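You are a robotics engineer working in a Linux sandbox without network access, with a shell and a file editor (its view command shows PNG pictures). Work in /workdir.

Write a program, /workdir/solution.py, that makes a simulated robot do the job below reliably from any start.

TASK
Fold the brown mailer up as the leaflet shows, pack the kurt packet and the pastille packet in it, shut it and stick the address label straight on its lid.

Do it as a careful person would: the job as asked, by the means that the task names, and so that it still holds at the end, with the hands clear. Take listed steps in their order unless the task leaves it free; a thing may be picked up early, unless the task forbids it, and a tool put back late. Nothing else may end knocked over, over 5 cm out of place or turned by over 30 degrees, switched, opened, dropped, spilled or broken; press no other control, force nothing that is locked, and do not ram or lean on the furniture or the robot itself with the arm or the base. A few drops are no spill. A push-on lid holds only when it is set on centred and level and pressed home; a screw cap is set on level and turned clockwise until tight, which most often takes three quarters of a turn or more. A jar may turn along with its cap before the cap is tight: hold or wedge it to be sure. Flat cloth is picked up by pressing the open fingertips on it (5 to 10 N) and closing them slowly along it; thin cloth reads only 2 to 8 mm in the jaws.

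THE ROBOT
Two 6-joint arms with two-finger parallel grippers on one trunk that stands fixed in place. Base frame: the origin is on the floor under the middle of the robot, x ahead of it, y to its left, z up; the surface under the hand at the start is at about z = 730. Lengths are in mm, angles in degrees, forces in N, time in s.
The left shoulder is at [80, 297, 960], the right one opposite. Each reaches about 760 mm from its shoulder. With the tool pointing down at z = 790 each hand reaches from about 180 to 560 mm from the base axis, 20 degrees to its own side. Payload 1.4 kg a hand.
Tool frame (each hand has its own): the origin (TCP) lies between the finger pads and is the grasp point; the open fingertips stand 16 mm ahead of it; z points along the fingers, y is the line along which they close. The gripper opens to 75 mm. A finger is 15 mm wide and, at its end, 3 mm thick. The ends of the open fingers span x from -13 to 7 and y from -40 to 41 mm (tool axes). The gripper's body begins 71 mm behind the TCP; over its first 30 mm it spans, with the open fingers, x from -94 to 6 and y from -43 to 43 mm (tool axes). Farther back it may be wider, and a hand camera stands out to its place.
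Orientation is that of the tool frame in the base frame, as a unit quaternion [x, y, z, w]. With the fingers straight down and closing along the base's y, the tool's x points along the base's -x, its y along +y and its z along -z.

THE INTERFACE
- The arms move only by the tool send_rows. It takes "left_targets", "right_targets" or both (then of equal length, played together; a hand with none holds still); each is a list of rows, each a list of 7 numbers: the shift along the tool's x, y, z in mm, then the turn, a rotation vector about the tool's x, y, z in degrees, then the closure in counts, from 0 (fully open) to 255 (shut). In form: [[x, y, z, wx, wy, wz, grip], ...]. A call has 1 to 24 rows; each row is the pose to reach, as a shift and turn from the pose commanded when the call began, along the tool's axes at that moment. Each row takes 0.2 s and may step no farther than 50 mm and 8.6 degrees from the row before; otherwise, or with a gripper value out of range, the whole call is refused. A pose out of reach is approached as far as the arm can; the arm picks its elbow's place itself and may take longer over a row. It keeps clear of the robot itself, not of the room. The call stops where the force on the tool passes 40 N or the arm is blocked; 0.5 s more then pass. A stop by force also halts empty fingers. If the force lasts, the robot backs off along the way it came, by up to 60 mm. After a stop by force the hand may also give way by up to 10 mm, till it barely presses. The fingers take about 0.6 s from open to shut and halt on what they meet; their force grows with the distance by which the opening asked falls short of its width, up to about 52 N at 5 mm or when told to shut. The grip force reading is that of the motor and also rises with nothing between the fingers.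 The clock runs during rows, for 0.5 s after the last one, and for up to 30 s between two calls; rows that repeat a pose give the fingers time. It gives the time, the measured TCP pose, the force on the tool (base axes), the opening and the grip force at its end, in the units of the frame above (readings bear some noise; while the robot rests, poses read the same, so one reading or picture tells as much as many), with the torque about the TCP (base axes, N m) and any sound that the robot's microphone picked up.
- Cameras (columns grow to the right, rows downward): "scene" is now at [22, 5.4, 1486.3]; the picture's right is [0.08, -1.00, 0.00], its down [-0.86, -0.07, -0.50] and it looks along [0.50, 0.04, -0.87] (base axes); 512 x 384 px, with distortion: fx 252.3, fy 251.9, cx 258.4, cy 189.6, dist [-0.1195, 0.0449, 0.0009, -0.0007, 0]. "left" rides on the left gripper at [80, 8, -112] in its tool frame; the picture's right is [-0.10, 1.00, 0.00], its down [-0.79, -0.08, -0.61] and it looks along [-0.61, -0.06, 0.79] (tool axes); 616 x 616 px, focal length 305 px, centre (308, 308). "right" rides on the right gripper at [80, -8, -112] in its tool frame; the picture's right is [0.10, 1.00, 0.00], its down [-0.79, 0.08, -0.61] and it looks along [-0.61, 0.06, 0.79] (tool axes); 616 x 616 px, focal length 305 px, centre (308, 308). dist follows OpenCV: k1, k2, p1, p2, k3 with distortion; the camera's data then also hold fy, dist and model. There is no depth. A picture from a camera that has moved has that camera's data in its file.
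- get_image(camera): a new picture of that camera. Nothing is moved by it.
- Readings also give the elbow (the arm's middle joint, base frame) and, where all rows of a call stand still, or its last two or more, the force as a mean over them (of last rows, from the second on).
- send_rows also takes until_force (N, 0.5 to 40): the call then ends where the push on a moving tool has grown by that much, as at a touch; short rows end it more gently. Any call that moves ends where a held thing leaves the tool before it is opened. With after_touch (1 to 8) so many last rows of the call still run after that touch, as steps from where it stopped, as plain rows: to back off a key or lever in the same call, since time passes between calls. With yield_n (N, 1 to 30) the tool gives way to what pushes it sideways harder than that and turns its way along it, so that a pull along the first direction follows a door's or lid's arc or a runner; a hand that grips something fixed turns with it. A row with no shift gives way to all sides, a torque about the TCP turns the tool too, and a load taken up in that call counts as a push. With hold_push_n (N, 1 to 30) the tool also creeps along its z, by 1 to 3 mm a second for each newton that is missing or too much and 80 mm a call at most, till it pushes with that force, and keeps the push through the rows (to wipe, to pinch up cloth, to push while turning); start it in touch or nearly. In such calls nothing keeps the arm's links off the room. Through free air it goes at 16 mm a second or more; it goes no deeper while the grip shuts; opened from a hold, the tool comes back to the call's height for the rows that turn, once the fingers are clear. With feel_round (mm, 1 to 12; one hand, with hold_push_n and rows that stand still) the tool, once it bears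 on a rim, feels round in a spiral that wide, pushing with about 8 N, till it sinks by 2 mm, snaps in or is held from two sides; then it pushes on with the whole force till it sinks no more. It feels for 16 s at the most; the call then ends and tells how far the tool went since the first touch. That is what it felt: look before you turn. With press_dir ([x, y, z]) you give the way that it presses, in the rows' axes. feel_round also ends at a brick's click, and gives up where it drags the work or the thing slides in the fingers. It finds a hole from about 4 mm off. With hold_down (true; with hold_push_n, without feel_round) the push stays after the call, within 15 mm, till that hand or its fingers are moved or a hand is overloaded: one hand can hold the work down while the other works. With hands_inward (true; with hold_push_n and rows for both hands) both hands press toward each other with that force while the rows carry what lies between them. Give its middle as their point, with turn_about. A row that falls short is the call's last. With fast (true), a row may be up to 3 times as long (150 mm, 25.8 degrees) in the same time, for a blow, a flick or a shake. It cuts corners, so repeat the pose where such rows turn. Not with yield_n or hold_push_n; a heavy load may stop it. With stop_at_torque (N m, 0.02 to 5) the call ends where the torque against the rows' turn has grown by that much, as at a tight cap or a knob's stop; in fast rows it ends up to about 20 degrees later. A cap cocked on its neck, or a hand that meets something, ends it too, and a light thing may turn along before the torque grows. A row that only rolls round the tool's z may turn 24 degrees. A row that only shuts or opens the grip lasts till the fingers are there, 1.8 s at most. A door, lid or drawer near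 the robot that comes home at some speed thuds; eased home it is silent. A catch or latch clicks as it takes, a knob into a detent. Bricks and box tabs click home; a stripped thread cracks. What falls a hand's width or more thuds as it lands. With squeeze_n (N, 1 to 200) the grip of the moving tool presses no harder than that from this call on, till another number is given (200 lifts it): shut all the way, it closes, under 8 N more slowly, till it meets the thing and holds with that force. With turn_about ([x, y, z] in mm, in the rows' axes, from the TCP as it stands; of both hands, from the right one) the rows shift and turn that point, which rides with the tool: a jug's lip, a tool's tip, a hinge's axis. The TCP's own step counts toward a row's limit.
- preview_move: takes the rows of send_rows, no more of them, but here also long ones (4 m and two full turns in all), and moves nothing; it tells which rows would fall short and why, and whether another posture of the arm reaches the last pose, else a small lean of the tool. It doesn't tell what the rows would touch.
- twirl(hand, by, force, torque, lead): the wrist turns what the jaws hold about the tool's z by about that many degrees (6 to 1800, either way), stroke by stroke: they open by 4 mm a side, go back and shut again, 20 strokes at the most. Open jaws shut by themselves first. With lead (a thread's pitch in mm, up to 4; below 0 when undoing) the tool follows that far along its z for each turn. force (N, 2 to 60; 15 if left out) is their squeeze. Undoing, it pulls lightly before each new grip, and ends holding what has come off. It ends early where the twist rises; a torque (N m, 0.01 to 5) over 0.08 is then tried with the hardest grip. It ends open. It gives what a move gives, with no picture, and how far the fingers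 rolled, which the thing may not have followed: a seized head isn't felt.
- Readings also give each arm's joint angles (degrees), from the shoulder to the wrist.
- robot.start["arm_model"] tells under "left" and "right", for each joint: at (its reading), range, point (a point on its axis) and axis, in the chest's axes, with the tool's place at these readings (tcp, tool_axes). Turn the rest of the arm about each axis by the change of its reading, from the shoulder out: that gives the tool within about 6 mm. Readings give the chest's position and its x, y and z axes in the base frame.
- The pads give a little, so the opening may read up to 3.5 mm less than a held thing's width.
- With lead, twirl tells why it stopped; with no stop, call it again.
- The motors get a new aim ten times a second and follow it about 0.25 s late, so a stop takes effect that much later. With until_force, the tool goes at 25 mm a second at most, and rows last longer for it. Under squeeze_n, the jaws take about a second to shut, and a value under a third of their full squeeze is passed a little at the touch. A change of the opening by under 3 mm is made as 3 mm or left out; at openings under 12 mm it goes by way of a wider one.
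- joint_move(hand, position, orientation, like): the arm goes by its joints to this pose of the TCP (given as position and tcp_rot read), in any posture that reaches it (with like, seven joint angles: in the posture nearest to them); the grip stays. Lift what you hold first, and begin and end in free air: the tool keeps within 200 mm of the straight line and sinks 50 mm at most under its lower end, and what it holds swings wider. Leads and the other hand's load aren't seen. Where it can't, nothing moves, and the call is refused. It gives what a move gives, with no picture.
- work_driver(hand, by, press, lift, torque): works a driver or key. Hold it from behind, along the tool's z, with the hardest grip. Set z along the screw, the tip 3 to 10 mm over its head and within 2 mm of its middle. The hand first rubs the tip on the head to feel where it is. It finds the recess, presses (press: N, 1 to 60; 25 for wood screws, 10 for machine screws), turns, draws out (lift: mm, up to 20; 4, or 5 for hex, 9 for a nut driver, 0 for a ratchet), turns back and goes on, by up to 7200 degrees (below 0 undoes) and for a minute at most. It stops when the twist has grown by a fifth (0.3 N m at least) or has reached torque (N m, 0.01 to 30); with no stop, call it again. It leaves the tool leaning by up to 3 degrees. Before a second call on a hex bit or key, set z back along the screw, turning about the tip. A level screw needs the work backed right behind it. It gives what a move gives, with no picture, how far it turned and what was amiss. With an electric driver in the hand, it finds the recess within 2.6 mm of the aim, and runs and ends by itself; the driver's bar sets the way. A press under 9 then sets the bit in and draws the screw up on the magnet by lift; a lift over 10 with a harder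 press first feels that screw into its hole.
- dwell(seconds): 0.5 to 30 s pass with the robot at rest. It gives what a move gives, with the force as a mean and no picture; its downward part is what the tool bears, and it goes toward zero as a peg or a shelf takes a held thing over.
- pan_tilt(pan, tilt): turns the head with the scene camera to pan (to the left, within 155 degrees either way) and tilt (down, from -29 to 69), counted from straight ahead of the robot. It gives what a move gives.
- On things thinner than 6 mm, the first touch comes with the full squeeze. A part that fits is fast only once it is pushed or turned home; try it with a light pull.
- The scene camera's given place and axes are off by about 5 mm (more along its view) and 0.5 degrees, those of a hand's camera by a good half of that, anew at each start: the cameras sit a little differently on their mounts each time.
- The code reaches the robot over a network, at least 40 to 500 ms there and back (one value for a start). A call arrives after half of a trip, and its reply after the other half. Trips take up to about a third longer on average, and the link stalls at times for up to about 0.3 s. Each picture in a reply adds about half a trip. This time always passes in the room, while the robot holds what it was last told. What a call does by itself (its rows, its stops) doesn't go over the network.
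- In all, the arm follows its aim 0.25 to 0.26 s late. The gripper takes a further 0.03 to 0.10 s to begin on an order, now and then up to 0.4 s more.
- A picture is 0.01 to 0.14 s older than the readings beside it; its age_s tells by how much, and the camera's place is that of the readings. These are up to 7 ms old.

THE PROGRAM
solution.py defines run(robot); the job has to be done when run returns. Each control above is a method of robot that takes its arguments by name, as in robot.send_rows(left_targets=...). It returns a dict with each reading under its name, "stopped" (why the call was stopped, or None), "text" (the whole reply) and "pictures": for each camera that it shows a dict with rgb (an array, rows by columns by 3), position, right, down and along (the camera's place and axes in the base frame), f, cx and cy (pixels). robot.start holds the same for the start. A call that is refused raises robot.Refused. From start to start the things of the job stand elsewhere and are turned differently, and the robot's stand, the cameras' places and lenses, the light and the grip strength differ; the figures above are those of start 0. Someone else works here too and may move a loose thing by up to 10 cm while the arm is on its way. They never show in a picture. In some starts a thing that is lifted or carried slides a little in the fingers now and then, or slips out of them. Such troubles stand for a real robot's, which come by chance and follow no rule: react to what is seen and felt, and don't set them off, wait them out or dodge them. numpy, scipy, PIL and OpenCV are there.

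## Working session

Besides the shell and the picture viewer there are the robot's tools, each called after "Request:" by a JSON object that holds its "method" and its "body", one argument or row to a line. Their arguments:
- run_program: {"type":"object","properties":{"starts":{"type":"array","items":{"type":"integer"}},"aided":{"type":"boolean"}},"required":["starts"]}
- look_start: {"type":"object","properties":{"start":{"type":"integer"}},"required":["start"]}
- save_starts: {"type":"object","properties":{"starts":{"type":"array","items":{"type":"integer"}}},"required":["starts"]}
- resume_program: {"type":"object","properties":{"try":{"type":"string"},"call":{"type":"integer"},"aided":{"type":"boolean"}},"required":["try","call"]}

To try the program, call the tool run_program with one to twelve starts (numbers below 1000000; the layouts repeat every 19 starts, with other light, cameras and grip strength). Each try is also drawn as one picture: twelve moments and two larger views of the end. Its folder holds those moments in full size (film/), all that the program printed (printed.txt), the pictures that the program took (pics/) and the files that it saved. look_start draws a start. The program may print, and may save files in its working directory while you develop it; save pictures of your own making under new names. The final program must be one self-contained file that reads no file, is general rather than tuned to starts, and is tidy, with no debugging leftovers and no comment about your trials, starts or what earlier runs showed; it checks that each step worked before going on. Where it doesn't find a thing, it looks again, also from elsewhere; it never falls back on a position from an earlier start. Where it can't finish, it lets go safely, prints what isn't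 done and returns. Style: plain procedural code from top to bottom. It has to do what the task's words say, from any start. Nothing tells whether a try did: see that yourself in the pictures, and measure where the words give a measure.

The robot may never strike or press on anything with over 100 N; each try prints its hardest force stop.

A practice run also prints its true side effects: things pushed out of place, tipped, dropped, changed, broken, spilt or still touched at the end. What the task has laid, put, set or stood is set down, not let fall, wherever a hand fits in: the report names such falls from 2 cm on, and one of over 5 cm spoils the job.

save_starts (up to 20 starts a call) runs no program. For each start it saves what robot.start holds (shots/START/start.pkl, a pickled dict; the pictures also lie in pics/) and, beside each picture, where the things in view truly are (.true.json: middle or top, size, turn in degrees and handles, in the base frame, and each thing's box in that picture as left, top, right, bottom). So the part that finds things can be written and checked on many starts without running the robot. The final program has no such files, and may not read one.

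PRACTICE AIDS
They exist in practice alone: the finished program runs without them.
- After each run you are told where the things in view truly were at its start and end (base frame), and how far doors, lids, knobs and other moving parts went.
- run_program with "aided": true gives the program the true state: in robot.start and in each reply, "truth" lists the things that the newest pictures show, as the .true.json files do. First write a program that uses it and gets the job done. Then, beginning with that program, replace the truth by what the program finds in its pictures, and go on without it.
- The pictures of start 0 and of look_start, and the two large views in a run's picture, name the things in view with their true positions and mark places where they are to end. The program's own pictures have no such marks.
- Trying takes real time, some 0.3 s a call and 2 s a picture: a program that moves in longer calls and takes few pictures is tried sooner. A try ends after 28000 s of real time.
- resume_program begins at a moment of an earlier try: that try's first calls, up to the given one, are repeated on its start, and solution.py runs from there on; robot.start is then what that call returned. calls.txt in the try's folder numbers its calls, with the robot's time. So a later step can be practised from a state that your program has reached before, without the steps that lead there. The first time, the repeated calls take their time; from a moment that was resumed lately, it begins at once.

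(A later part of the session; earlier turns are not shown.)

View /tmp/m.png

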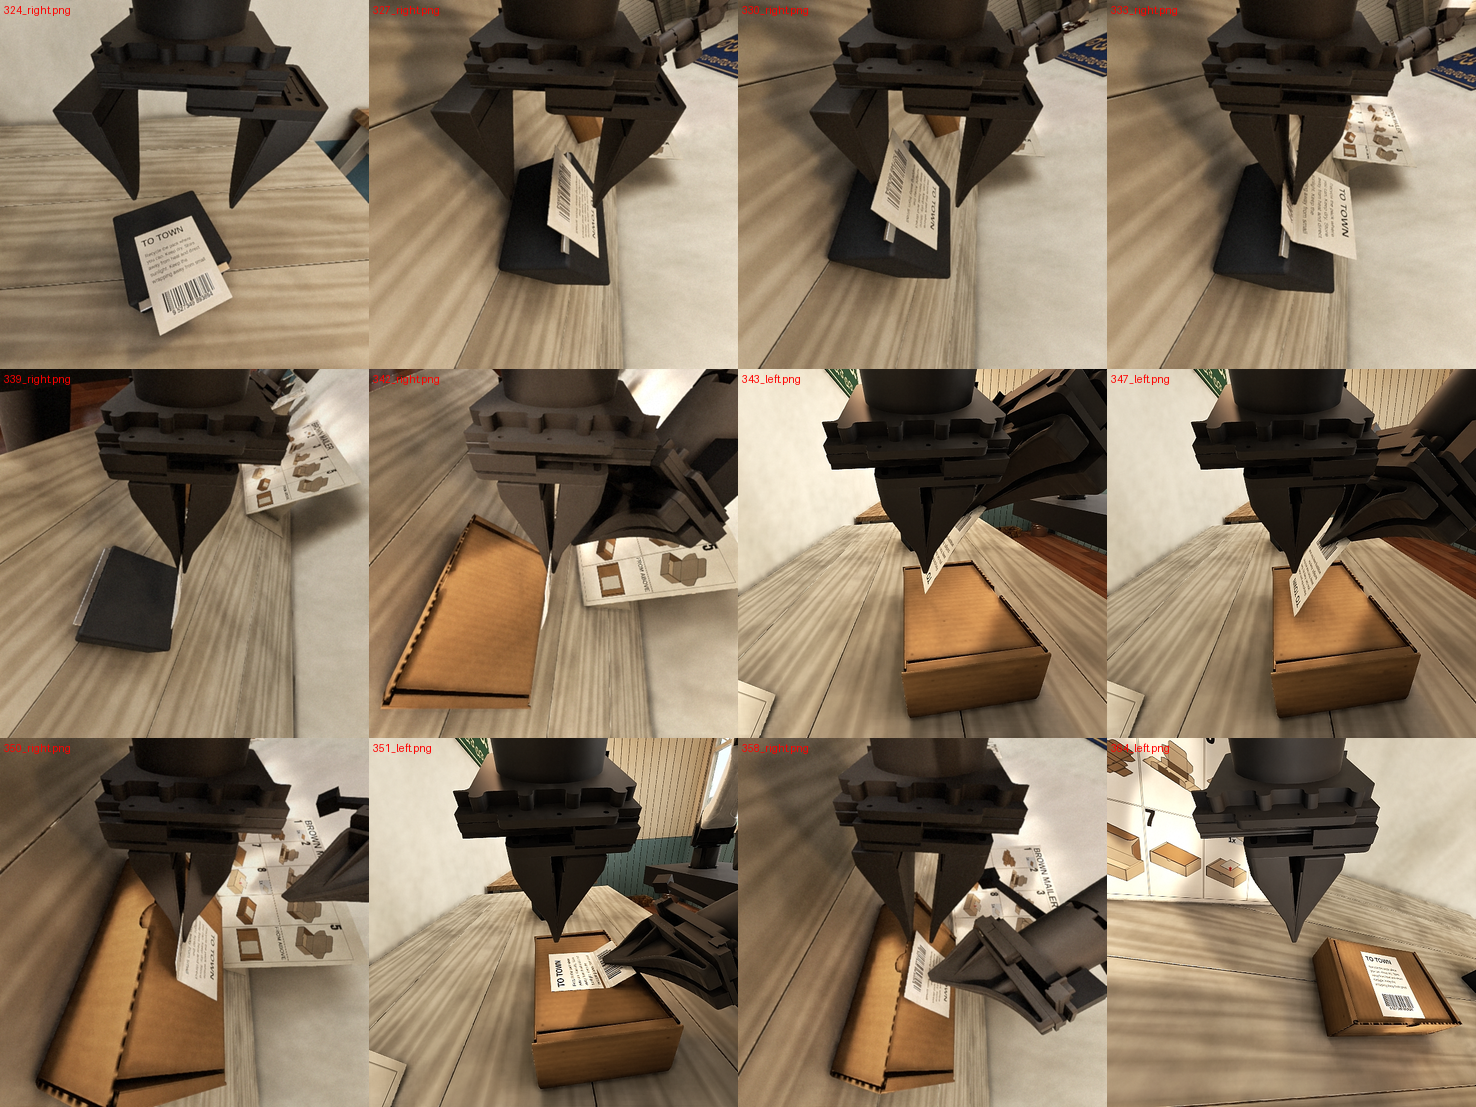

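```bash
cd /workdir; cat src/f_drag.py
```

```text
# ---------------------------------------------------------------- making room and bringing the blank into place

def look(spread, cameras=('scene', 'left', 'right')):
    """Brings the mailer's state up to date; spread tells what may have changed, and by how much."""
    views = [take_view(name) for name in cameras]
    S.box, doubt, share = fit_mailer(views, S.box, spread)
    seen(views, spread, doubt, share)
    return share


def slanted(out, outward, backward=15.0):
    """A tool that closes along the level direction out and leans that way, and toward the robot, as does its camera."""
    ahead = np.cross(out, UP) * np.sign(out[1])
    return turn(np.cross(UP, out) * outward) @ turn(np.cross(ahead, UP) * backward) @ tool(-UP, np.cross(UP, ahead))


def touching(p, R):
    """Where the middle of the shut fingertips is when their lowest corner rests at the height of p."""
    return p - UP * min(R[2] @ (x, y, 17) for x in (-9, 7) for y in (-3, 3)) + UP * (R[2] @ TIP)


def own_side(h):
    return vec(0, SIDE[h], 0)


def pressing_tool(h, p):
    """A tool for pressing on p that leans to its own side, where it grips best, and as far back as the reach needs."""
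    ahead = p[0] - shoulder(h)[0]
    return slanted(own_side(h), np.interp(SIDE[h] * p[1], (200, 330), (40, 20)), np.interp(ahead, (220, 330, 420, 540), (0, 15, 15, 35)))


def drag(tracks, load, over=TABLE + 110):
    """Presses shut fingertips on the first point of each track and draws what is under them along it."""
    fly({h: route(h, P[0] + 22 * UP, pressing_tool(h, P[0]), opening=0, over=over) for h, P in tracks.items()})
    ways = {}
    for h, P in tracks.items():
        first, last = pressing_tool(h, P[0]), pressing_tool(h, P[-1])
        ways[h] = pin(P[0], first, load)
        P = np.array([touching(p, pressing_tool(h, p)) for p in P])
        ways[h] += [way(p, pressing_tool(h, p), load * (0.4 * (p - before) / max(4, np.linalg.norm(p - before)) - UP), step=50, swing=9)
                    for before, p in zip(P, P[1:])]
        ways[h] += [way(P[-1], last, ways[h][-1].force, hold=1), way(P[-1], last, -load / 3 * UP), way(P[-1], last), way(P[-1] + 15 * UP, last), way(P[-1] + 95 * UP, last, step=45, hold=2)]
    move(ways)


def move(ways, **options):
    if not go(ways, **options):
        raise Stopped('an arm met something')


def recover():
    """Takes both hands up into free air after a stop."""
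    for _ in range(3):
        if go({h: way(stay(h).p + max(20, TABLE + 130 - stay(h).p[2]) * UP, stay(h).R, step=25) for h in SIDE}):
            break
    for h in list(S.unsure):
        anchor(h)


def eased(length, step):
    """Shares of a way, row by row, that begin and end gently."""
    n = max(2, int(np.ceil(length / step)) + 1)
    return np.interp(np.arange(n + 1), [0, 1, n - 1, n], [0, 0.5, n - 1.5, n - 1]) / (n - 1) if n > 2 else vec(0, 0.5, 1)


def outline(box, extra=()):
    """Points round the mailer in its own axes, with extra ones for the hands."""
    P = placed({**box, 'x': 0, 'y': 0, 'yaw': 0}, EDGE_PANEL[::5], EDGE_POINT[::5])[:, :2]
    return np.vstack([P, *extra])


def laid(P, places):
    """These points of the mailer in the room, for each place (x, y, yaw)."""
    x, y, yaw = np.moveaxis(np.asarray(places, float)[..., None], -2, 0)
    return np.stack([x + P[:, 0] * cos(yaw) - P[:, 1] * sin(yaw), y + P[:, 0] * sin(yaw) + P[:, 1] * cos(yaw)], -1)


def crowding(P, places):
    return (np.maximum(0, 25 - on_map(S.clear, laid(P, places)).min(-1)) / 5) ** 2


def best_place(P, wish, slack):
    """The place nearest to the wish at which these points of the mailer are clear of the feeder and the leaflet."""
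    places = np.array(np.meshgrid(*[np.linspace(-2.5, 2.5, n) * s + w for n, s, w in zip((11, 21, 5), slack, wish)])).reshape(3, -1).T
    places = places[places[:, 0] > S.front + 105]
    return places[(crowding(P, places) + (((places - wish) / (np.array(slack) + 1e-6)) ** 2).sum(1)).argmin()]


def best_path(P, start, goal, share=1.0):
    """Places from start to goal, turning either way and bowed out so that the mailer touches nothing."""
    t, middle, paths, costs = np.linspace(0, share, 25)[:, None], P.mean(0)[None], [], []
    a, b = laid(middle, start), laid(middle, goal)
    short = wrap(goal[2] - start[2])
    for swing in (short, short - 360 * np.sign(short)):
        yaw = start[2] + swing * t
        for bow in np.mgrid[-100:101:20, -100:101:20].reshape(2, -1).T:
            line = a + (b - a) * t + bow * np.sin(np.pi * t)
            path = np.hstack([line - laid(middle, np.hstack([0 * line, yaw]))[:, 0], yaw])
            paths.append(path)
            costs.append(crowding(P, path).max() + crowding(P, path).mean() + (bow ** 2).sum() / 3000 + abs(swing) / 15
                         + (max(0, S.front + 80 - line[:, 0].min()) / 10) ** 2)
    return paths[np.argmin(costs)]


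def best_stroke(path):
    """Tracks for two fingertips on the blank that take it as far along the path as the arms allow."""
    spots = np.array([(x, y) for x in range(-180, 181, 20) for y in range(-80, 261, 20)
                      if abs(x) < 50 or abs(y) < 30 or (abs(x) < 110 and abs(y) < 90)], float)
    for n in range(len(path), 2, -1):
        P = laid(spots, path[:n])
        length = np.linalg.norm(np.diff(P, axis=0), axis=2).sum(0)
        spare = {h: np.minimum.reduce([590 - r, r - 260, 2 * (P[..., 0] - max(S.front + 20, 250)), 0 * r + 4 * (190 - length)]).min(0)
                 for h in SIDE for r in [np.linalg.norm(P - shoulder(h)[:2], axis=2)]}
        apart = P[::3, :, None] - P[::3, None]
        span = np.linalg.norm(apart[0], axis=2)
        score = np.minimum.reduce([np.minimum(spare['left'][:, None], spare['right']) / 2, span - 200,
                                   np.minimum(apart[..., 1].min(0), P[-1, :, None, 1] - P[-1, :, 1]) - 130])
        for k in np.argsort(-score, axis=None)[:12]:
            if score.flat[k] < 0:
                break
            tracks = {h: np.insert(P[:, i], 2, TABLE + CARD, axis=1) for h, i in zip(SIDE, np.unravel_index(k, score.shape))}
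            if all(room_for_both({h: (T[i], pressing_tool(h, T[i])) for h, T in tracks.items()}) > 0 for i in (0, n // 2, n - 1)):
                t = eased(max(np.linalg.norm(np.diff(T, axis=0), axis=1).sum() for T in tracks.values()), 22) * (n - 1)
                return {h: np.column_stack([np.interp(t, np.arange(n), c) for c in T.T]) for h, T in tracks.items()}, path[round(0.87 * (n - 1))]
    raise GiveUp('the mailer lies out of reach')


def room_for_both(poses):
    bodies = {h: balls(h, joints_for(h, p, R), 0) for h, (p, R) in poses.items()}
    return min(room(h, p, R, others=bodies[OTHER[h]]) for h, (p, R) in poses.items())


def place_of(box):
    return vec(*(box[n] for n in PLACE))


def is_at(goal):
    miss = place_of(S.box) - goal
    return np.hypot(*miss[:2]) < 20 and abs(wrap(miss[2])) < 7


def drag_blank(goal):
    for _ in range(12):
        if is_at(goal):
            return
        tracks, reached = best_stroke(best_path(outline(S.box), place_of(S.box), goal, 1.12))
        try:
            drag(tracks, 6)
        except Stopped:
            recover()
        S.box.update(zip(PLACE, reached));say('stroke to', reached)
        if look({'x': 20, 'y': 20, 'yaw': 10}) < 0.6:
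            fly({h: rest(h) for h in SIDE})
            S.box = find_blank(take_view('scene')) or S.box;say('found anew',place_of(S.box))
    raise GiveUp('the blank would not slide into place')


def plan_places():
    """Where the mailer is to lie for its front and back, and for the rest; and the points that it sweeps on its way."""
    flat = outline(S.box)
    walled = outline({**S.box, 'front': 75, 'back': 75})
    S.first_place = best_place(outline(S.box, [(x, -215) for x in (-10, 50, 110)]), (410, -15, -4), (20, 50, 6))
    hand = np.array([(x, y) for x in (250, 310) for y in (-140, -80, -20, 40)])
    S.place_for = {'right': best_place(np.vstack([walled, hand]), (430, 50, -90), (8, 60, 0)),
                   'left': best_place(np.minimum(np.vstack([walled, hand]), (200, 400)), (430, -35, -90), (8, 50, 0))}
    paths = [(flat, best_path(flat, place_of(S.box), S.first_place)), (walled, best_path(walled, S.first_place, S.place_for['right']))]
    hands = [laid(np.array([(-30, 350), (30, 350)]), S.first_place), laid(np.array([(-275, -30), (-275, 30)]), S.place_for['left'])]
    return np.vstack([laid(P, path).reshape(-1, 2) for P, path in paths] + hands)


def parking_spot(name, swept, ahead=0):
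    """The nearest free spot to the left to which the packet can be slid in a straight line."""
    start, other = S.things[name].top[:2], S.things[PACKETS[1 - PACKETS.index(name)]].top[:2]
    spots = np.vstack([start, np.mgrid[220:560:10, 200:560:10].reshape(2, -1).T])
    lines = start + np.linspace(0.15, 1, 12)[:, None, None] * (spots - start)
    blank = laid(outline(S.box), place_of(S.box))
    reach = np.linalg.norm(spots - shoulder('left')[:2], axis=1)
    lacks = [80 - cKDTree(swept).query(spots)[0], 65 - on_map(S.bare, spots), 125 - np.linalg.norm(spots - other, axis=1),
             reach - 490, 230 - reach, ahead - spots[:, 0], (95 - np.linalg.norm(lines - other, axis=2).min(0)) / 2,
             (55 - cKDTree(blank).query(lines)[0].min(0)) / 2, 50 - on_map(S.clear, lines).min(0)]
    cost = np.sum(np.maximum(0, lacks) ** 2, 0) / 10 + np.linalg.norm(spots - start, axis=1) / 10
    cost[0] -= 10
    return spots[cost.argmin()], cost.min()


def seek(name, h, floor=TABLE):
    """Looks for a thing with a hand's camera where it was last seen, then with the head, then from elsewhere."""
    for attempt in range(4):
        last = S.things.get(name)
        if attempt % 2 and floor == TABLE:
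            fly({h: rest(h)})
            S.things[name] = find_thing(take_view('scene'), name) or last
            continue
        aim = vec(430, 330 * SIDE[h], TABLE) if last is None else last.top
        hover(h, aim + (attempt * 20, -attempt * 15 * SIDE[h], 0), 130 + 40 * attempt)
        found = find_thing(take_view(h), name, floor, near=None if last is None else last.top)
        if found:
            S.things[name] = found
            return found
    raise GiveUp('the %s was not found' % name)


def hover(h, p, height):
    """Brings a hand's camera to look down on p."""
    away = (p - shoulder(h))[:2]
    heading, reach = np.degrees(np.arctan2(away[1], away[0])), np.linalg.norm(away)
    tip = shoulder(h) + np.clip(reach + 35, 290, 450) * vec(cos(heading), sin(heading), 0)
    R = lean(heading + 180, np.interp(reach, (300, 430, 650), (-5, 2, 18)))
    tip[2] = p[2] + height - 40
    fly({h: route(h, tip, R, opening=75, over=TABLE + 110) + [way(tip, R, hold=1)]})


def park_packets(swept):
    """Slides the packets out of the mailer's way and into good reach."""
    for _ in range(6):
        spots = {name: parking_spot(name, swept) for name in PACKETS}
        moves = [name for name in PACKETS if np.linalg.norm(spots[name][0] - S.things[name].top[:2]) > 12]
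        if not moves:
            return
        name = min(moves, key=lambda name: spots[name][1])
        seek(name, 'left')
        shove(name, parking_spot(name, swept)[0])


def shove(name, spot):
    start = S.things[name].top
    goal = np.r_[spot, start[2]];say('park', name, start, goal)
    drag({'left': start + eased(np.linalg.norm(goal - start), 25)[:, None] * (goal - start)}, 5)
    S.things[name].top = goal
    seek(name, 'left')


def get_ready():
    view = find_and_calibrate()
    S.things = {name: find_thing(view, name) for name in LOOKS}
    for name in LOOKS:
        if S.things[name] is None:
            seek(name, 'left' if name in PACKETS else 'right')
    survey(view)
    swept = plan_places();say('places', S.first_place, S.place_for)
    fly({'right': route('right', (330, -260, 930), DOWN)})
    park_packets(swept)
    drag_blank(S.first_place)
```

```bash
cd /workdir; cat src/g_fold.py
```

```text
# ---------------------------------------------------------------- creasing

NUDGED = {'x': 5, 'y': 5, 'yaw': 2.5}


def pin(p, R, load=10):
    """Holds the mailer down with shut fingertips."""
    p = touching(p, R)
    return [way(p + 10 * UP, R), way(p + 3 * UP, R), way(p, R, -load / 2 * UP), way(p, R, -load * UP, hold=1)]


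def unpin(h, rise=15):
    at_rest = stay(h, force=(0, 0, 0))
    return [stay(h, force=S.arm[h].force / 2), at_rest, way(at_rest.p + 12 * UP, at_rest.R), way(at_rest.p + rise * UP, at_rest.R, step=45)]


def outward(name):
    return along(*PANELS[name].out)


def finger(R, out, opening):
    """The inner corner of the end of the finger on that side."""
    return vec(4.5, np.sign(R[:, 1] @ out) * opening / 2, 16)


def swung(name, edge, angle, reach=1.0, under=0.0):
    """A point of a panel, a share of the way from its crease to the given edge, with the panel at this angle."""
    panel, edge = PANELS[name], vec(*edge, CARD / 2)
    p = edge - panel.out * ((edge - panel.crease) @ panel.out) * (1 - reach) - under * UP
    return on_panel(name, p, **{name: angle})


def pry_tuck(x, press):
    """Raises the tuck's edge by friction, far enough for it to stay off the table; False if the finger lost the edge."""
    out, held, holding = outward('tuck'), at(0, 20, CARD), slanted(outward('front'), 35, 12)
    R, start = slanted(out, 12), at(x, 308, 0.5)
    fly({'left': route('left', start + 7 * out + 22 * UP, R, opening=45, point=finger(R, out, 45), over=TABLE + 100),
         'right': route('right', held + 24 * UP, holding, opening=0, over=TABLE + 100)})
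    against = pin(held, holding, 12)
    move({'left': [way(start + 7 * out + z * UP, R) for z in (10, 4)] + [way(start + 7 * out, R, -3 * UP, hold=2)], 'right': against})
    floor = np.clip(where('left')[2] - start[2], -5, 5) * UP
    acting = [way(start + floor + gap * out, R, -press * UP - push * out)
              for gap, push in ((4, 2), (2, 3.5), (0, 4.5), (0, 5.5), (0, 6.3), (0, 7), (0, 7.5), (0, 8), (0, 8), (0, 8))]

    def edge(lid):
        return on_panel('tuck', (x, 308, 1), back=min(lid, 9), lid=lid, tuck=min(lid / 4, 4)) + floor

    for a in (0, 0, 0.15, 0.3, 0.6, 1, 1.4, 2, 2.7, 3.5, 4.5, 5.5, 6.5, 7.7, 9, 11, 13, 15, 17, 19, 21, 23, 24, 24):
        radial = unit(edge(a) - on_panel('lid', (x, 127, 1), back=min(a, 9)))
        acting.append(way(edge(a), R, -8 * radial + min(1.3, a / 6) * np.cross(along(1, 0, 0), radial)))
    move({'left': acting, 'right': [way(against[-1].p, holding, -12 * UP + max(0, -w.force @ out - 2.5) * out) for w in acting]})
    overrun = (edge(24) - where('left')) @ radial;say('  overrun',overrun.round())
    move({'left': [way(edge(18), R, -4 * radial), way(edge(12), R, -1 * radial), way(edge(7) + 8 * out, R), way(edge(6) + 30 * out, R)],
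          'right': [way(against[-1].p, holding, -12 * UP + push * out) for push in (1, 0)]})
    return overrun < 20


def break_back():
    """Gets a finger under the raised tuck and lifts it till the back wall's crease gives."""
    out = outward('tuck')
    R = slanted(out, 45, 10)
    ways = [way(at(0, 335, 35), R, opening=75, point=finger(R, out, 75), swing=8), way(at(0, 325, 14), R), way(at(0, 318, 7), R, hold=1),
            way(at(0, 285, 7), R, step=12)]
    for a in (8, 14, 20, 27, 34, 41, 48, 48, 36, 24, 14):
        ways.append(way(on_panel('tuck', (0, 283, 0), back=a, lid=8, tuck=0), R, 1.2 * UP * (a > 14)))
    move({'left': ways + [way(ways[-1].p + 50 * out, R), way(ways[-1].p + 50 * out + 30 * UP, R, opening=0, point=TIP)]})
    S.box.update(back=11, lid=5)


def tuck_height():
    move({'right': unpin('right', 60), 'left': stay('left')})
    look({**NUDGED, 'back': 6, 'lid': 4, 'tuck': 2})
    return on_panel('tuck', (0, 308, 0))[2] - TABLE


def lift_lid_end():
    for x, press in ((0, 1.8), (-25, 2.6), (25, 1.3), (0, 2.2), (-25, 3.2), (25, 1.8)):
        S.box.update(back=0, lid=0, tuck=0)
        try:
            if not pry_tuck(x, press):
                if tuck_height() < 12:
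                    continue
                move({'right': pin(at(0, 20, CARD), stay('right').R, 12)})
            break_back()
        except Stopped:
            recover()
            continue
        if tuck_height() > 28:
            return
    raise GiveUp('the lid could not be lifted off the table')


def beside(h, name, edge, backward):
    """The route that lays an open finger next to a flat panel's edge."""
    out = outward(name)
    R, p = slanted(out, 45, backward), swung(name, edge, 0) + 14 * out + (5.5 + backward / 6) * UP
    return route(h, p + 20 * UP, R, opening=75, point=finger(R, out, 75), over=TABLE + 100) + [way(p + 6 * UP, R), way(p, R)]


def slip_under(h, name, far=34):
    now = stay(h)
    move({h: way(now.p - far * outward(name), now.R, step=12, hold=1)})


def felt_angle(h, name):
    """The angle round a panel's crease at which the fingertip stands."""
    panel = PANELS[name]
    p = apply(inverse(frames(S.box)[panel.parent]), where(h)) - panel.crease
    return np.degrees(np.arctan2(p[2], p @ panel.out))


def raise_front():
    """Tips the blank by pressing its lid down, gets a finger under the front wall and bends it over."""
    out, edge, holding = outward('front'), (30, -126.3), slanted(outward('back'), 35, 12)
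    fly({'left': route('left', on_panel('lid', (0, 215, 30)), holding, opening=0, over=TABLE + 130), 'right': beside('right', 'front', edge, 10)})
    move({'left': [way(at(0, 215, 25), holding, step=15)] + pin(at(0, 215, CARD), holding, 4)})
    slip_under('right', 'front')
    move({'left': unpin('left', 25) + [way(at(0, 205, 90), holding, step=20), way(at(30, 8, 60), holding, step=45), way(at(30, 8, 25), holding)]
          + pin(at(30, 8, CARD), holding, 14)})
    R = stay('right').R

    def at_angle(a, push):
        return way(swung('front', edge, a, 0.82, 1.5), R, frames({**S.box, 'front': a})['front'][:3, 2] * push)

    ways = [way(stay('right').p, R, 1.75 * (UP - out), opening=w, point=finger(R, out, w)) for w in (59, 42, 26)]
    ways += [at_angle(a, push) for a, push in ((22, 4.2), (30, 5.6), (40, 7), (50, 7))]
    for push in (7, 9, 11):
        move({'right': ways + [at_angle(55, push)] * 2})
        ways = [];say('  felt',felt_angle('right', 'front').round())
        if felt_angle('right', 'front') > 58:
            break
    ways = [at_angle(a, np.interp(a, (90, 135), (4.5, 7))) for a in (70, 81, 92, 103, 114, 125, 136, 136, 136)]
    ways += [at_angle(a, push) for a, push in ((120, 2.8), (104, 0.7), (88, 0), (72, 0), (58, 0))]
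    move({'right': ways + [way(ways[-1].p + 30 * (out + UP), R), way(ways[-1].p + 30 * out + 70 * UP, R)]})
    move({'left': unpin('left', 90)})
    S.box['front'] = 68


def stand_lid_up():
    """Pinches the tuck and swings lid and back wall up together, keeping them taut."""
    out, start = outward('back'), dict(S.box)
    held, holding = at(0, 10, CARD), slanted(-out, 22, 12)

    def on_tuck(back, y=274.0, push=0.0, pull=0.0, **more):
        left = np.interp(back, (start['back'], 60), (1, 0))
        bends = {'back': back, 'lid': start['lid'] * left - 4 * (1 - left), 'tuck': start['tuck'] * left}
        T = frames({**S.box, **bends})['tuck']
        R = slanted(out, min(66, 90 - sum(bends.values())), np.interp(S.box['y'], (-10, 90), (20, 42)))
        return way(apply(T, (-5, y, CARD / 2)), R, push * T[:3, 2] + pull * T[:3, 1], swing=8.3, step=45, **more)

    first = on_tuck(start['back'], 335)
    fly({'left': route('left', first.p, first.R, opening=60, over=TABLE + 150),
         'right': route('right', held + 24 * UP, holding, opening=0, over=TABLE + 100)})
    ways = [on_tuck(start['back'], 305), on_tuck(start['back'], hold=1), on_tuck(start['back'], opening=0, hold=3)]
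    move({'left': ways, 'right': pin(held, holding, 14)})
    ways = [on_tuck(a, push=1.8, pull=np.interp(a, (45, 70), (3.5, 0))) for a in np.r_[start['back'] + 2, np.arange(start['back'] + 6, 98, 7), 98]]
    ways += [on_tuck(a) for a in (90, 78, 66, 56)]
    move({'left': ways + [on_tuck(52, opening=60, hold=2), on_tuck(52, 310), on_tuck(52, 345)]})
    move({'right': unpin('right', 60)})
    S.box.update(back=45, lid=0, tuck=0)


def raise_back():
    """Bends the back wall far over with shut fingertips, so that it stays well up."""
    out, start = outward('back'), S.box['back']
    backward = np.interp(S.box['y'], (-10, 90), (20, 36))
    R, held, holding = slanted(out, 63, backward), at(0, -18, CARD), slanted(-out, 18, 12)

    def behind(back, push=0.0):
        T = frames({**S.box, 'back': back})['back']
        return way(apply(T, (0, 114, -4)), slanted(out, np.interp(back, (55, 90), (63, 52)), backward), push * T[:3, 2], step=45)

    fly({'left': [way(at(0, 320, 170), stay('left').R, opening=0, step=45), way(at(0, 300, 70), R, step=45, swing=14), way(at(0, 220, 30), R, step=45)],
         'right': route('right', held + 24 * UP, holding, opening=0)})
    ways = [way(at(0, 180, 20), R), way(at(0, 150, 16), R), way(at(0, 130, 16), R), way(at(0, 113, 18), R)]
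    ways += [behind(a, np.interp(a, (start, 110, 126), (1, 4.2, 7.5))) for a in np.r_[np.linspace(start + 4, 126, 9), 126, 126]]
    ways += [behind(a, push) for a, push in ((112, 3), (95, 1), (75, 0), (55, 0))]
    against = pin(held, holding, 14)
    against += [way(against[-1].p, holding, against[-1].force + max(0, -w.force @ out - 3) * out) for w in ways[4:]]
    move({'left': ways + [way(at(0, 170, 60), R), way(at(0, 290, 150), R, step=45)], 'right': against})
    move({'right': unpin('right', 90)})
    S.box.update(back=55, lid=0)


def ready(h):
    """The route to a place beside the mailer from which the hand's camera sees it."""
    return route(h, at(200 * ACROSS[h], -30, 150), slanted(outward(h + ' outer'), 20, 5), over=TABLE + 130)


def front_grip(h, place=None, angle=85, x=35):
    """Where a hand pinches the upright front wall with the mailer at this place."""
    box = {**S.box, **dict(zip(PLACE, place_of(S.box) if place is None else place)), 'front': angle}
    return apply(frames(box)['front'], (x * ACROSS[h], -104, CARD / 2)), rz(box['yaw']) @ rx(85 - angle) @ rz(90 - 90 * SIDE[h]) @ ry(-23) @ DOWN


def take_front(h, others, **grip):
    p, R = front_grip(h, **grip)
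    start = p + 10 * outward('front')
    fly({h: route(h, start + 45 * UP, R, opening=60, over=TABLE + 135), **others})
    move({h: [way(start + 15 * UP, R), way(start, R, hold=1), way(p, R, opening=0, hold=3)]})


def leave_front(h, p, spring=6):
    R, aside = stay(h).R, p + spring * outward('front')
    return [way(p, R), way(aside, R, opening=50, hold=2), way(aside - 60 * R[:, 2], R)]


def slide_to(h, goal):
    """Takes the mailer by its front wall and slides it to another place."""
    take_front(h, {OTHER[h]: ready(OTHER[h])} if abs(wrap(goal[2] - S.box['yaw'])) < 30 else {})
    path = best_path(outline(S.box), place_of(S.box), goal)
    length = max(abs(path[-1, 2] - path[0, 2]) / 6, np.linalg.norm(path[-1, :2] - path[0, :2]) / 20)
    places = [[np.interp(t, np.linspace(0, 1, len(path)), c) for c in path.T] for t in eased(length, 1)]
    move({h: [way(*front_grip(h, place), step=45, swing=8.3) for place in places + places[-1:]]})
    S.box.update(zip(PLACE, goal))
    move({h: leave_front(h, front_grip(h)[0])})
    fly({h: ready(h) for h in SIDE})


def carry_round():
    """Turns the mailer so that its sides point to the two arms."""
    R = front_grip('left')[1]
    fly({'right': rest('right'), 'left': [way(at(0, 290, 150), stay('left').R), way(at(-20, 280, 255), R, step=45, swing=14),
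                                          way(at(-35, 170, 255), R, step=60), way(at(-35, -40, 130), R, step=70)]})
    slide_to('left', S.place_for['right'])


def pushing(p, R, way_on):
    """Where the shut fingertips are when their end touches p on its way in this direction."""
    return p + 5.5 * R[:, 0] - way_on * (abs(way_on @ R) @ (8, 3, 0))


def ear_ways(h, wall):
    """Ways for shut fingertips that get behind an ear and bend it far in; its wall gives as it is pushed."""
    name, out, back = '%s %s ear' % (h, wall), outward(h + ' outer'), wall == 'back'
    ways = []
    for a, push in ((-40, 0), (-24, 0), (-8, 0.3), (8, 1.2), *((a, 2.1) for a in range(22, 62, 13)), *((a, 1.7) for a in range(75, 168, 14)),
                    (168, 2.5), (168, 2.5), (146, 0.5), (121, 0), (96, 0), (71, 0)):
        R = slanted(out, np.interp(a, (20, 90), (45, 30)), np.interp(a, (20, 110), (5, 15) if back else (14, 8)))
        T = frames({**S.box, name: a, wall: S.box[wall] + 8 * push * cos(a)})[name]
        p = apply(T, (ACROSS[h] * np.interp(a, (40, 100), (133, 140)), 93 if back else -93, 0))
        ways.append(way(np.maximum(pushing(p, R, T[:3, 2]), touching(vec(p[0], p[1], TABLE + 7), R) * UP - (999, 999, 0)), R, push * T[:3, 2]))
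    return ways


def across(h, x, z, y=-10):
    """A point so far out toward this hand's side, and so high."""
    return at(ACROSS[h] * x, y, z)


def fold_ears(h):
    """Bends in the two ears of a side while the other hand holds the base down."""
    other, out = OTHER[h], outward(h + ' outer')
    held, holding = across(h, 15, CARD), slanted(-out, 25, 12)
    for wall in ('front', 'back'):
        ways = ear_ways(h, wall)
        routes = {h: route(h, ways[0].p + 45 * out + 25 * UP, ways[0].R, opening=0, over=TABLE + 120)}
        if wall == 'front':
            routes[other] = route(other, held + 24 * UP, holding, opening=0, over=TABLE + 120)
        fly(routes)
        ways = {h: [way(ways[0].p + 20 * out + 5 * UP, ways[0].R)] + ways + [way(ways[-1].p + 60 * UP + 15 * out, ways[-1].R)]}
        move({**ways, other: pin(held, holding, 14)} if wall == 'front' else ways)
        S.box['%s %s ear' % (h, wall)] = 86
    move({other: unpin(other, 100)})


def raise_side(h):
    """Lifts the mailer by its front wall to get a finger under a side flap, sets it down and bends the flap upright."""
    other, outer, edge, out = OTHER[h], h + ' outer', (ACROSS[h] * 229.3, -10), outward(h + ' outer')
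    take_front(other, {h: beside(h, outer, edge, 28)})
    p, R = front_grip(other)
    move({other: way(p + 42 * UP + 8 * outward('back'), R, step=15)})
    slip_under(h, outer, 28)
    under = stay(h)
    ways = [way(under.p, under.R, opening=w, point=finger(under.R, out, w)) for w in (68, 61, 54, 47, 40, 40, 40, 40)]
    for a, push in ((14, 1), (22, 1.7), *((a, 2) for a in range(32, 93, 10)), (98, 2), (98, 2), (85, 1), (70, 0.3), (55, 0), (40, 0), (28, 0)):
        ways.append(way(swung(outer, edge, a, 0.83, 1.5), under.R, push * (cos(a) * UP - sin(a) * out)))
    move({h: ways + [way(ways[-1].p + 50 * out + 15 * UP, under.R), way(ways[-1].p + 60 * out + 80 * UP, under.R)],
          other: [way(p + z * UP, R) for z in (24, 12, 6, 3, 0)] + [way(p, R, -press * UP) for press in (2, 5, 8)]})
    move({other: [way(p, R, -3 * UP)] + leave_front(other, p)})
    S.box.update({outer: 44, 'front': 68})


def hold_ends(h):
    """Pinches a back ear and bears down on it till the back wall is upright; the fingers then lie on the front ear and keep that wall up too."""
    other, name, start, out = OTHER[h], h + ' back ear', S.box['back'], outward(h + ' outer')
    backward = np.interp(np.linalg.norm((across(h, 95, 0, 60) - shoulder(h))[:2]), (455, 505), (6, 22))

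    def on_ear(back, press=0.0, above=0.0, **more):
        share = np.interp(back, (start, 90), (0, 1))
        p = on_panel(name, (ACROSS[h] * 146, 97, CARD / 2), **{'back': back, name: 88})
        to_crease = unit(np.cross(out, np.cross(at(0, 64, 0) - p, out)))
        return way(p + above * UP, slanted(out, -2, backward + (58 - backward) * share), press * (0.8 * (1 - share) * (to_crease + UP) - UP), **more)

    first = on_ear(start, above=50)
    take_front(other, {h: route(h, first.p, first.R, opening=36, over=TABLE + 120)}, angle=90, x=50)
    move({h: [on_ear(start, above=15), on_ear(start, hold=1), on_ear(start, opening=0, hold=4)], other: stay(other, force=-3 * UP)}, squeeze_n=10)
    move({h: [on_ear(start, 4)] + [on_ear(a, 8) for a in np.linspace(start, 92, 8)] + [on_ear(92, 10, hold=2)]})
    move({h: stay(h, hold=1), other: stay(other)}, squeeze_n=200)
    move({other: leave_front(other, stay(other).p, 0)})
    S.box.update({'front': 88, 'back': 88, name: 90})


def roll_over(h, ease):
    """Pushes a side flap upright and over the ears with one finger, backs its wall with the other and pinches it shut."""
    other, outer, top, inner, out = OTHER[h], h + ' outer', h + ' top', h + ' inner', outward(h + ' outer')

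    def straddle(wall, bend, inward, down, clear=0.0):
        first = min(0.75 * bend, 90)
        T = frames({**S.box, outer: wall, top: first, inner: bend - first})
        outside = apply(T[outer], (ACROSS[h] * 147, -10, -np.interp(bend, (60, 105), (9, 0))))
        inside = apply(T[inner], (ACROSS[h] * np.interp(bend, (50, 110), (203, 210)), -10, -clear))
        span = inside - outside
        R = slanted(out, np.clip(np.degrees(np.arctan2(span[2], -span @ out)), 0, 56) if wall > 80 else 56, 22)
        closing = R[:, 1] * np.sign(-R[:, 1] @ out)
        opening = span @ closing if bend > 40 else np.interp(wall, (50, 88), (30, 62))
        return way(inside - closing * opening / 2, R, -inward * out - down * UP, opening=opening, point=TIP, swing=8.3)

    ways = [straddle(*k) for k in ((30, 0, 0, 0, 8), (44, 0, 0.1, -0.1), (58, 0, 0.6, -0.4), (72, 2, 1.1, -0.4), (84, 4, 1.6, -0.2), (91, 8, 2.6, 0.3),
                                   (92, 20, 3.8, 1.4), (92, 32, 4.3, 2.6), (92, 44, 4, 3.6), (92, 56, 3.3, 4.1), (92, 68, 2.6, 4.1), *[(91, 80, 2, 4)] * 4,
                                   (91, 92, 1.7, 4), (90, 104, 1.4, 4.5), (90, 116, 1.2, 5.8), (90, 126, 1, 7), (90, 134, 1, 7.5),
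                                   (90, 142, 1, 7.5), (90, 150, 1, 7), (90, 162, 1.2, 5), (90, 174, 1.5, 3))]
    fly({h: route(h, ways[0].p + 45 * out + 10 * UP, ways[0].R, opening=30, over=TABLE + 150)})
    ways += [way(ways[-1].p, ways[-1].R, -3 * UP, opening=0, hold=2)]
    held = stay(other)
    easing = np.interp(np.arange(len(ways)), (10, 13), (0, 1)) * ease
    move({h: ways, other: [way(held.p + 6 * e * UP, held.R, held.force * (1 - e) - 0.8 * (w.force @ out) * out) for e, w in zip(easing, ways)]})
    fine(h,'pinched')
    clicked = drop_tabs(h)
    S.box.update({outer: 90, top: 90, inner: 90})
    return clicked


def drop_tabs(h):
    """Cocks the pinch, so that the inner fingertip pushes the wall's foot out, and strokes it down; True if the tabs click."""
    out, before = outward(h + ' outer'), S.clicks

    def cocked(angle, opening, z, press):
        return way(across(h, 90 + opening / 2, z), slanted(out, -angle, 22), -press * UP, opening=opening)

    for angle in (13, 18, 23):
        move({h: [cocked(angle / 2, 13, 25, 3)] * 2 + [cocked(angle, 17, 25, 3)] * 3
              + [cocked(angle, 17, z, press) for z, press in ((23, 7), (20, 9), (18, 10), (16, 11), (14, 11), (14, 11), (14, 11))]});fine(h,'cocked')
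        if S.clicks >= before + 2:
            break
    last = cocked(6, 28, 22, 0)
    move({h: [cocked(10, 17, 18, 4), cocked(6, 28, 22, 1), last, way(last.p - 80 * last.R[:, 2], last.R)]});fine(h,'let go')
    return S.clicks >= before + 2


def seat_tabs(h):
    """Presses on the ridge of a rolled side, so that its tabs go home."""
    R, ridge = lean(S.box['yaw'] + 90 + 90 * SIDE[h], 0), across(h, 97, 67)
    fly({h: route(h, ridge + 25 * UP, R, opening=40)})
    move({h: pin(ridge, R, 13) + unpin(h, 30)})


def take_side(h):
    """Pinches a rolled side wall."""
    R, p = slanted(outward(h + ' outer'), 0, 22), across(h, 95, 40)
    fly({h: route(h, p - 65 * R[:, 2], R, opening=40)})
    move({h: [way(p, R, step=20, hold=1), way(p, R, opening=0, hold=3)]})


def slide_by_side(goal, press):
    """Slides the mailer, pinched by its left wall, to this place and bears down on it there."""
    start, R, ways = place_of(S.box), stay('left').R, []
    for t in eased(max(np.linalg.norm((goal - start)[:2]) / 20, abs(goal[2] - start[2]) / 5), 1):
        S.box.update(zip(PLACE, start + t * (goal - start)))
        ways.append(way(across('left', 95, 40), rz(t * (goal[2] - start[2])) @ R))
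    move({'left': ways + [way(ways[-1].p, ways[-1].R, -share * press * UP) for share in (0, 0.4, 1)]})


def change_sides():
    """Lets the ends go, and takes the mailer by its rolled side to where the other side has room."""
    held = stay('right')
    move({'right': [way(held.p, held.R, opening=30, hold=2)] + [way(held.p - 50 * held.R[:, 2] + z * UP, held.R) for z in (25, 90)]})
    fly({'right': ready('right')})
    take_side('left')
    slide_by_side(S.place_for['right'], 10)
    S.box.update(front=87, back=89)


def set_for_packing():
    fly({'right': ready('right')})
    slide_by_side(vec(458, 40, -90), 0)
    held = stay('left')
    move({'left': [way(held.p, held.R, opening=36, hold=2), way(held.p - 75 * held.R[:, 2], held.R)]})
    fly({'left': ready('left')})
```

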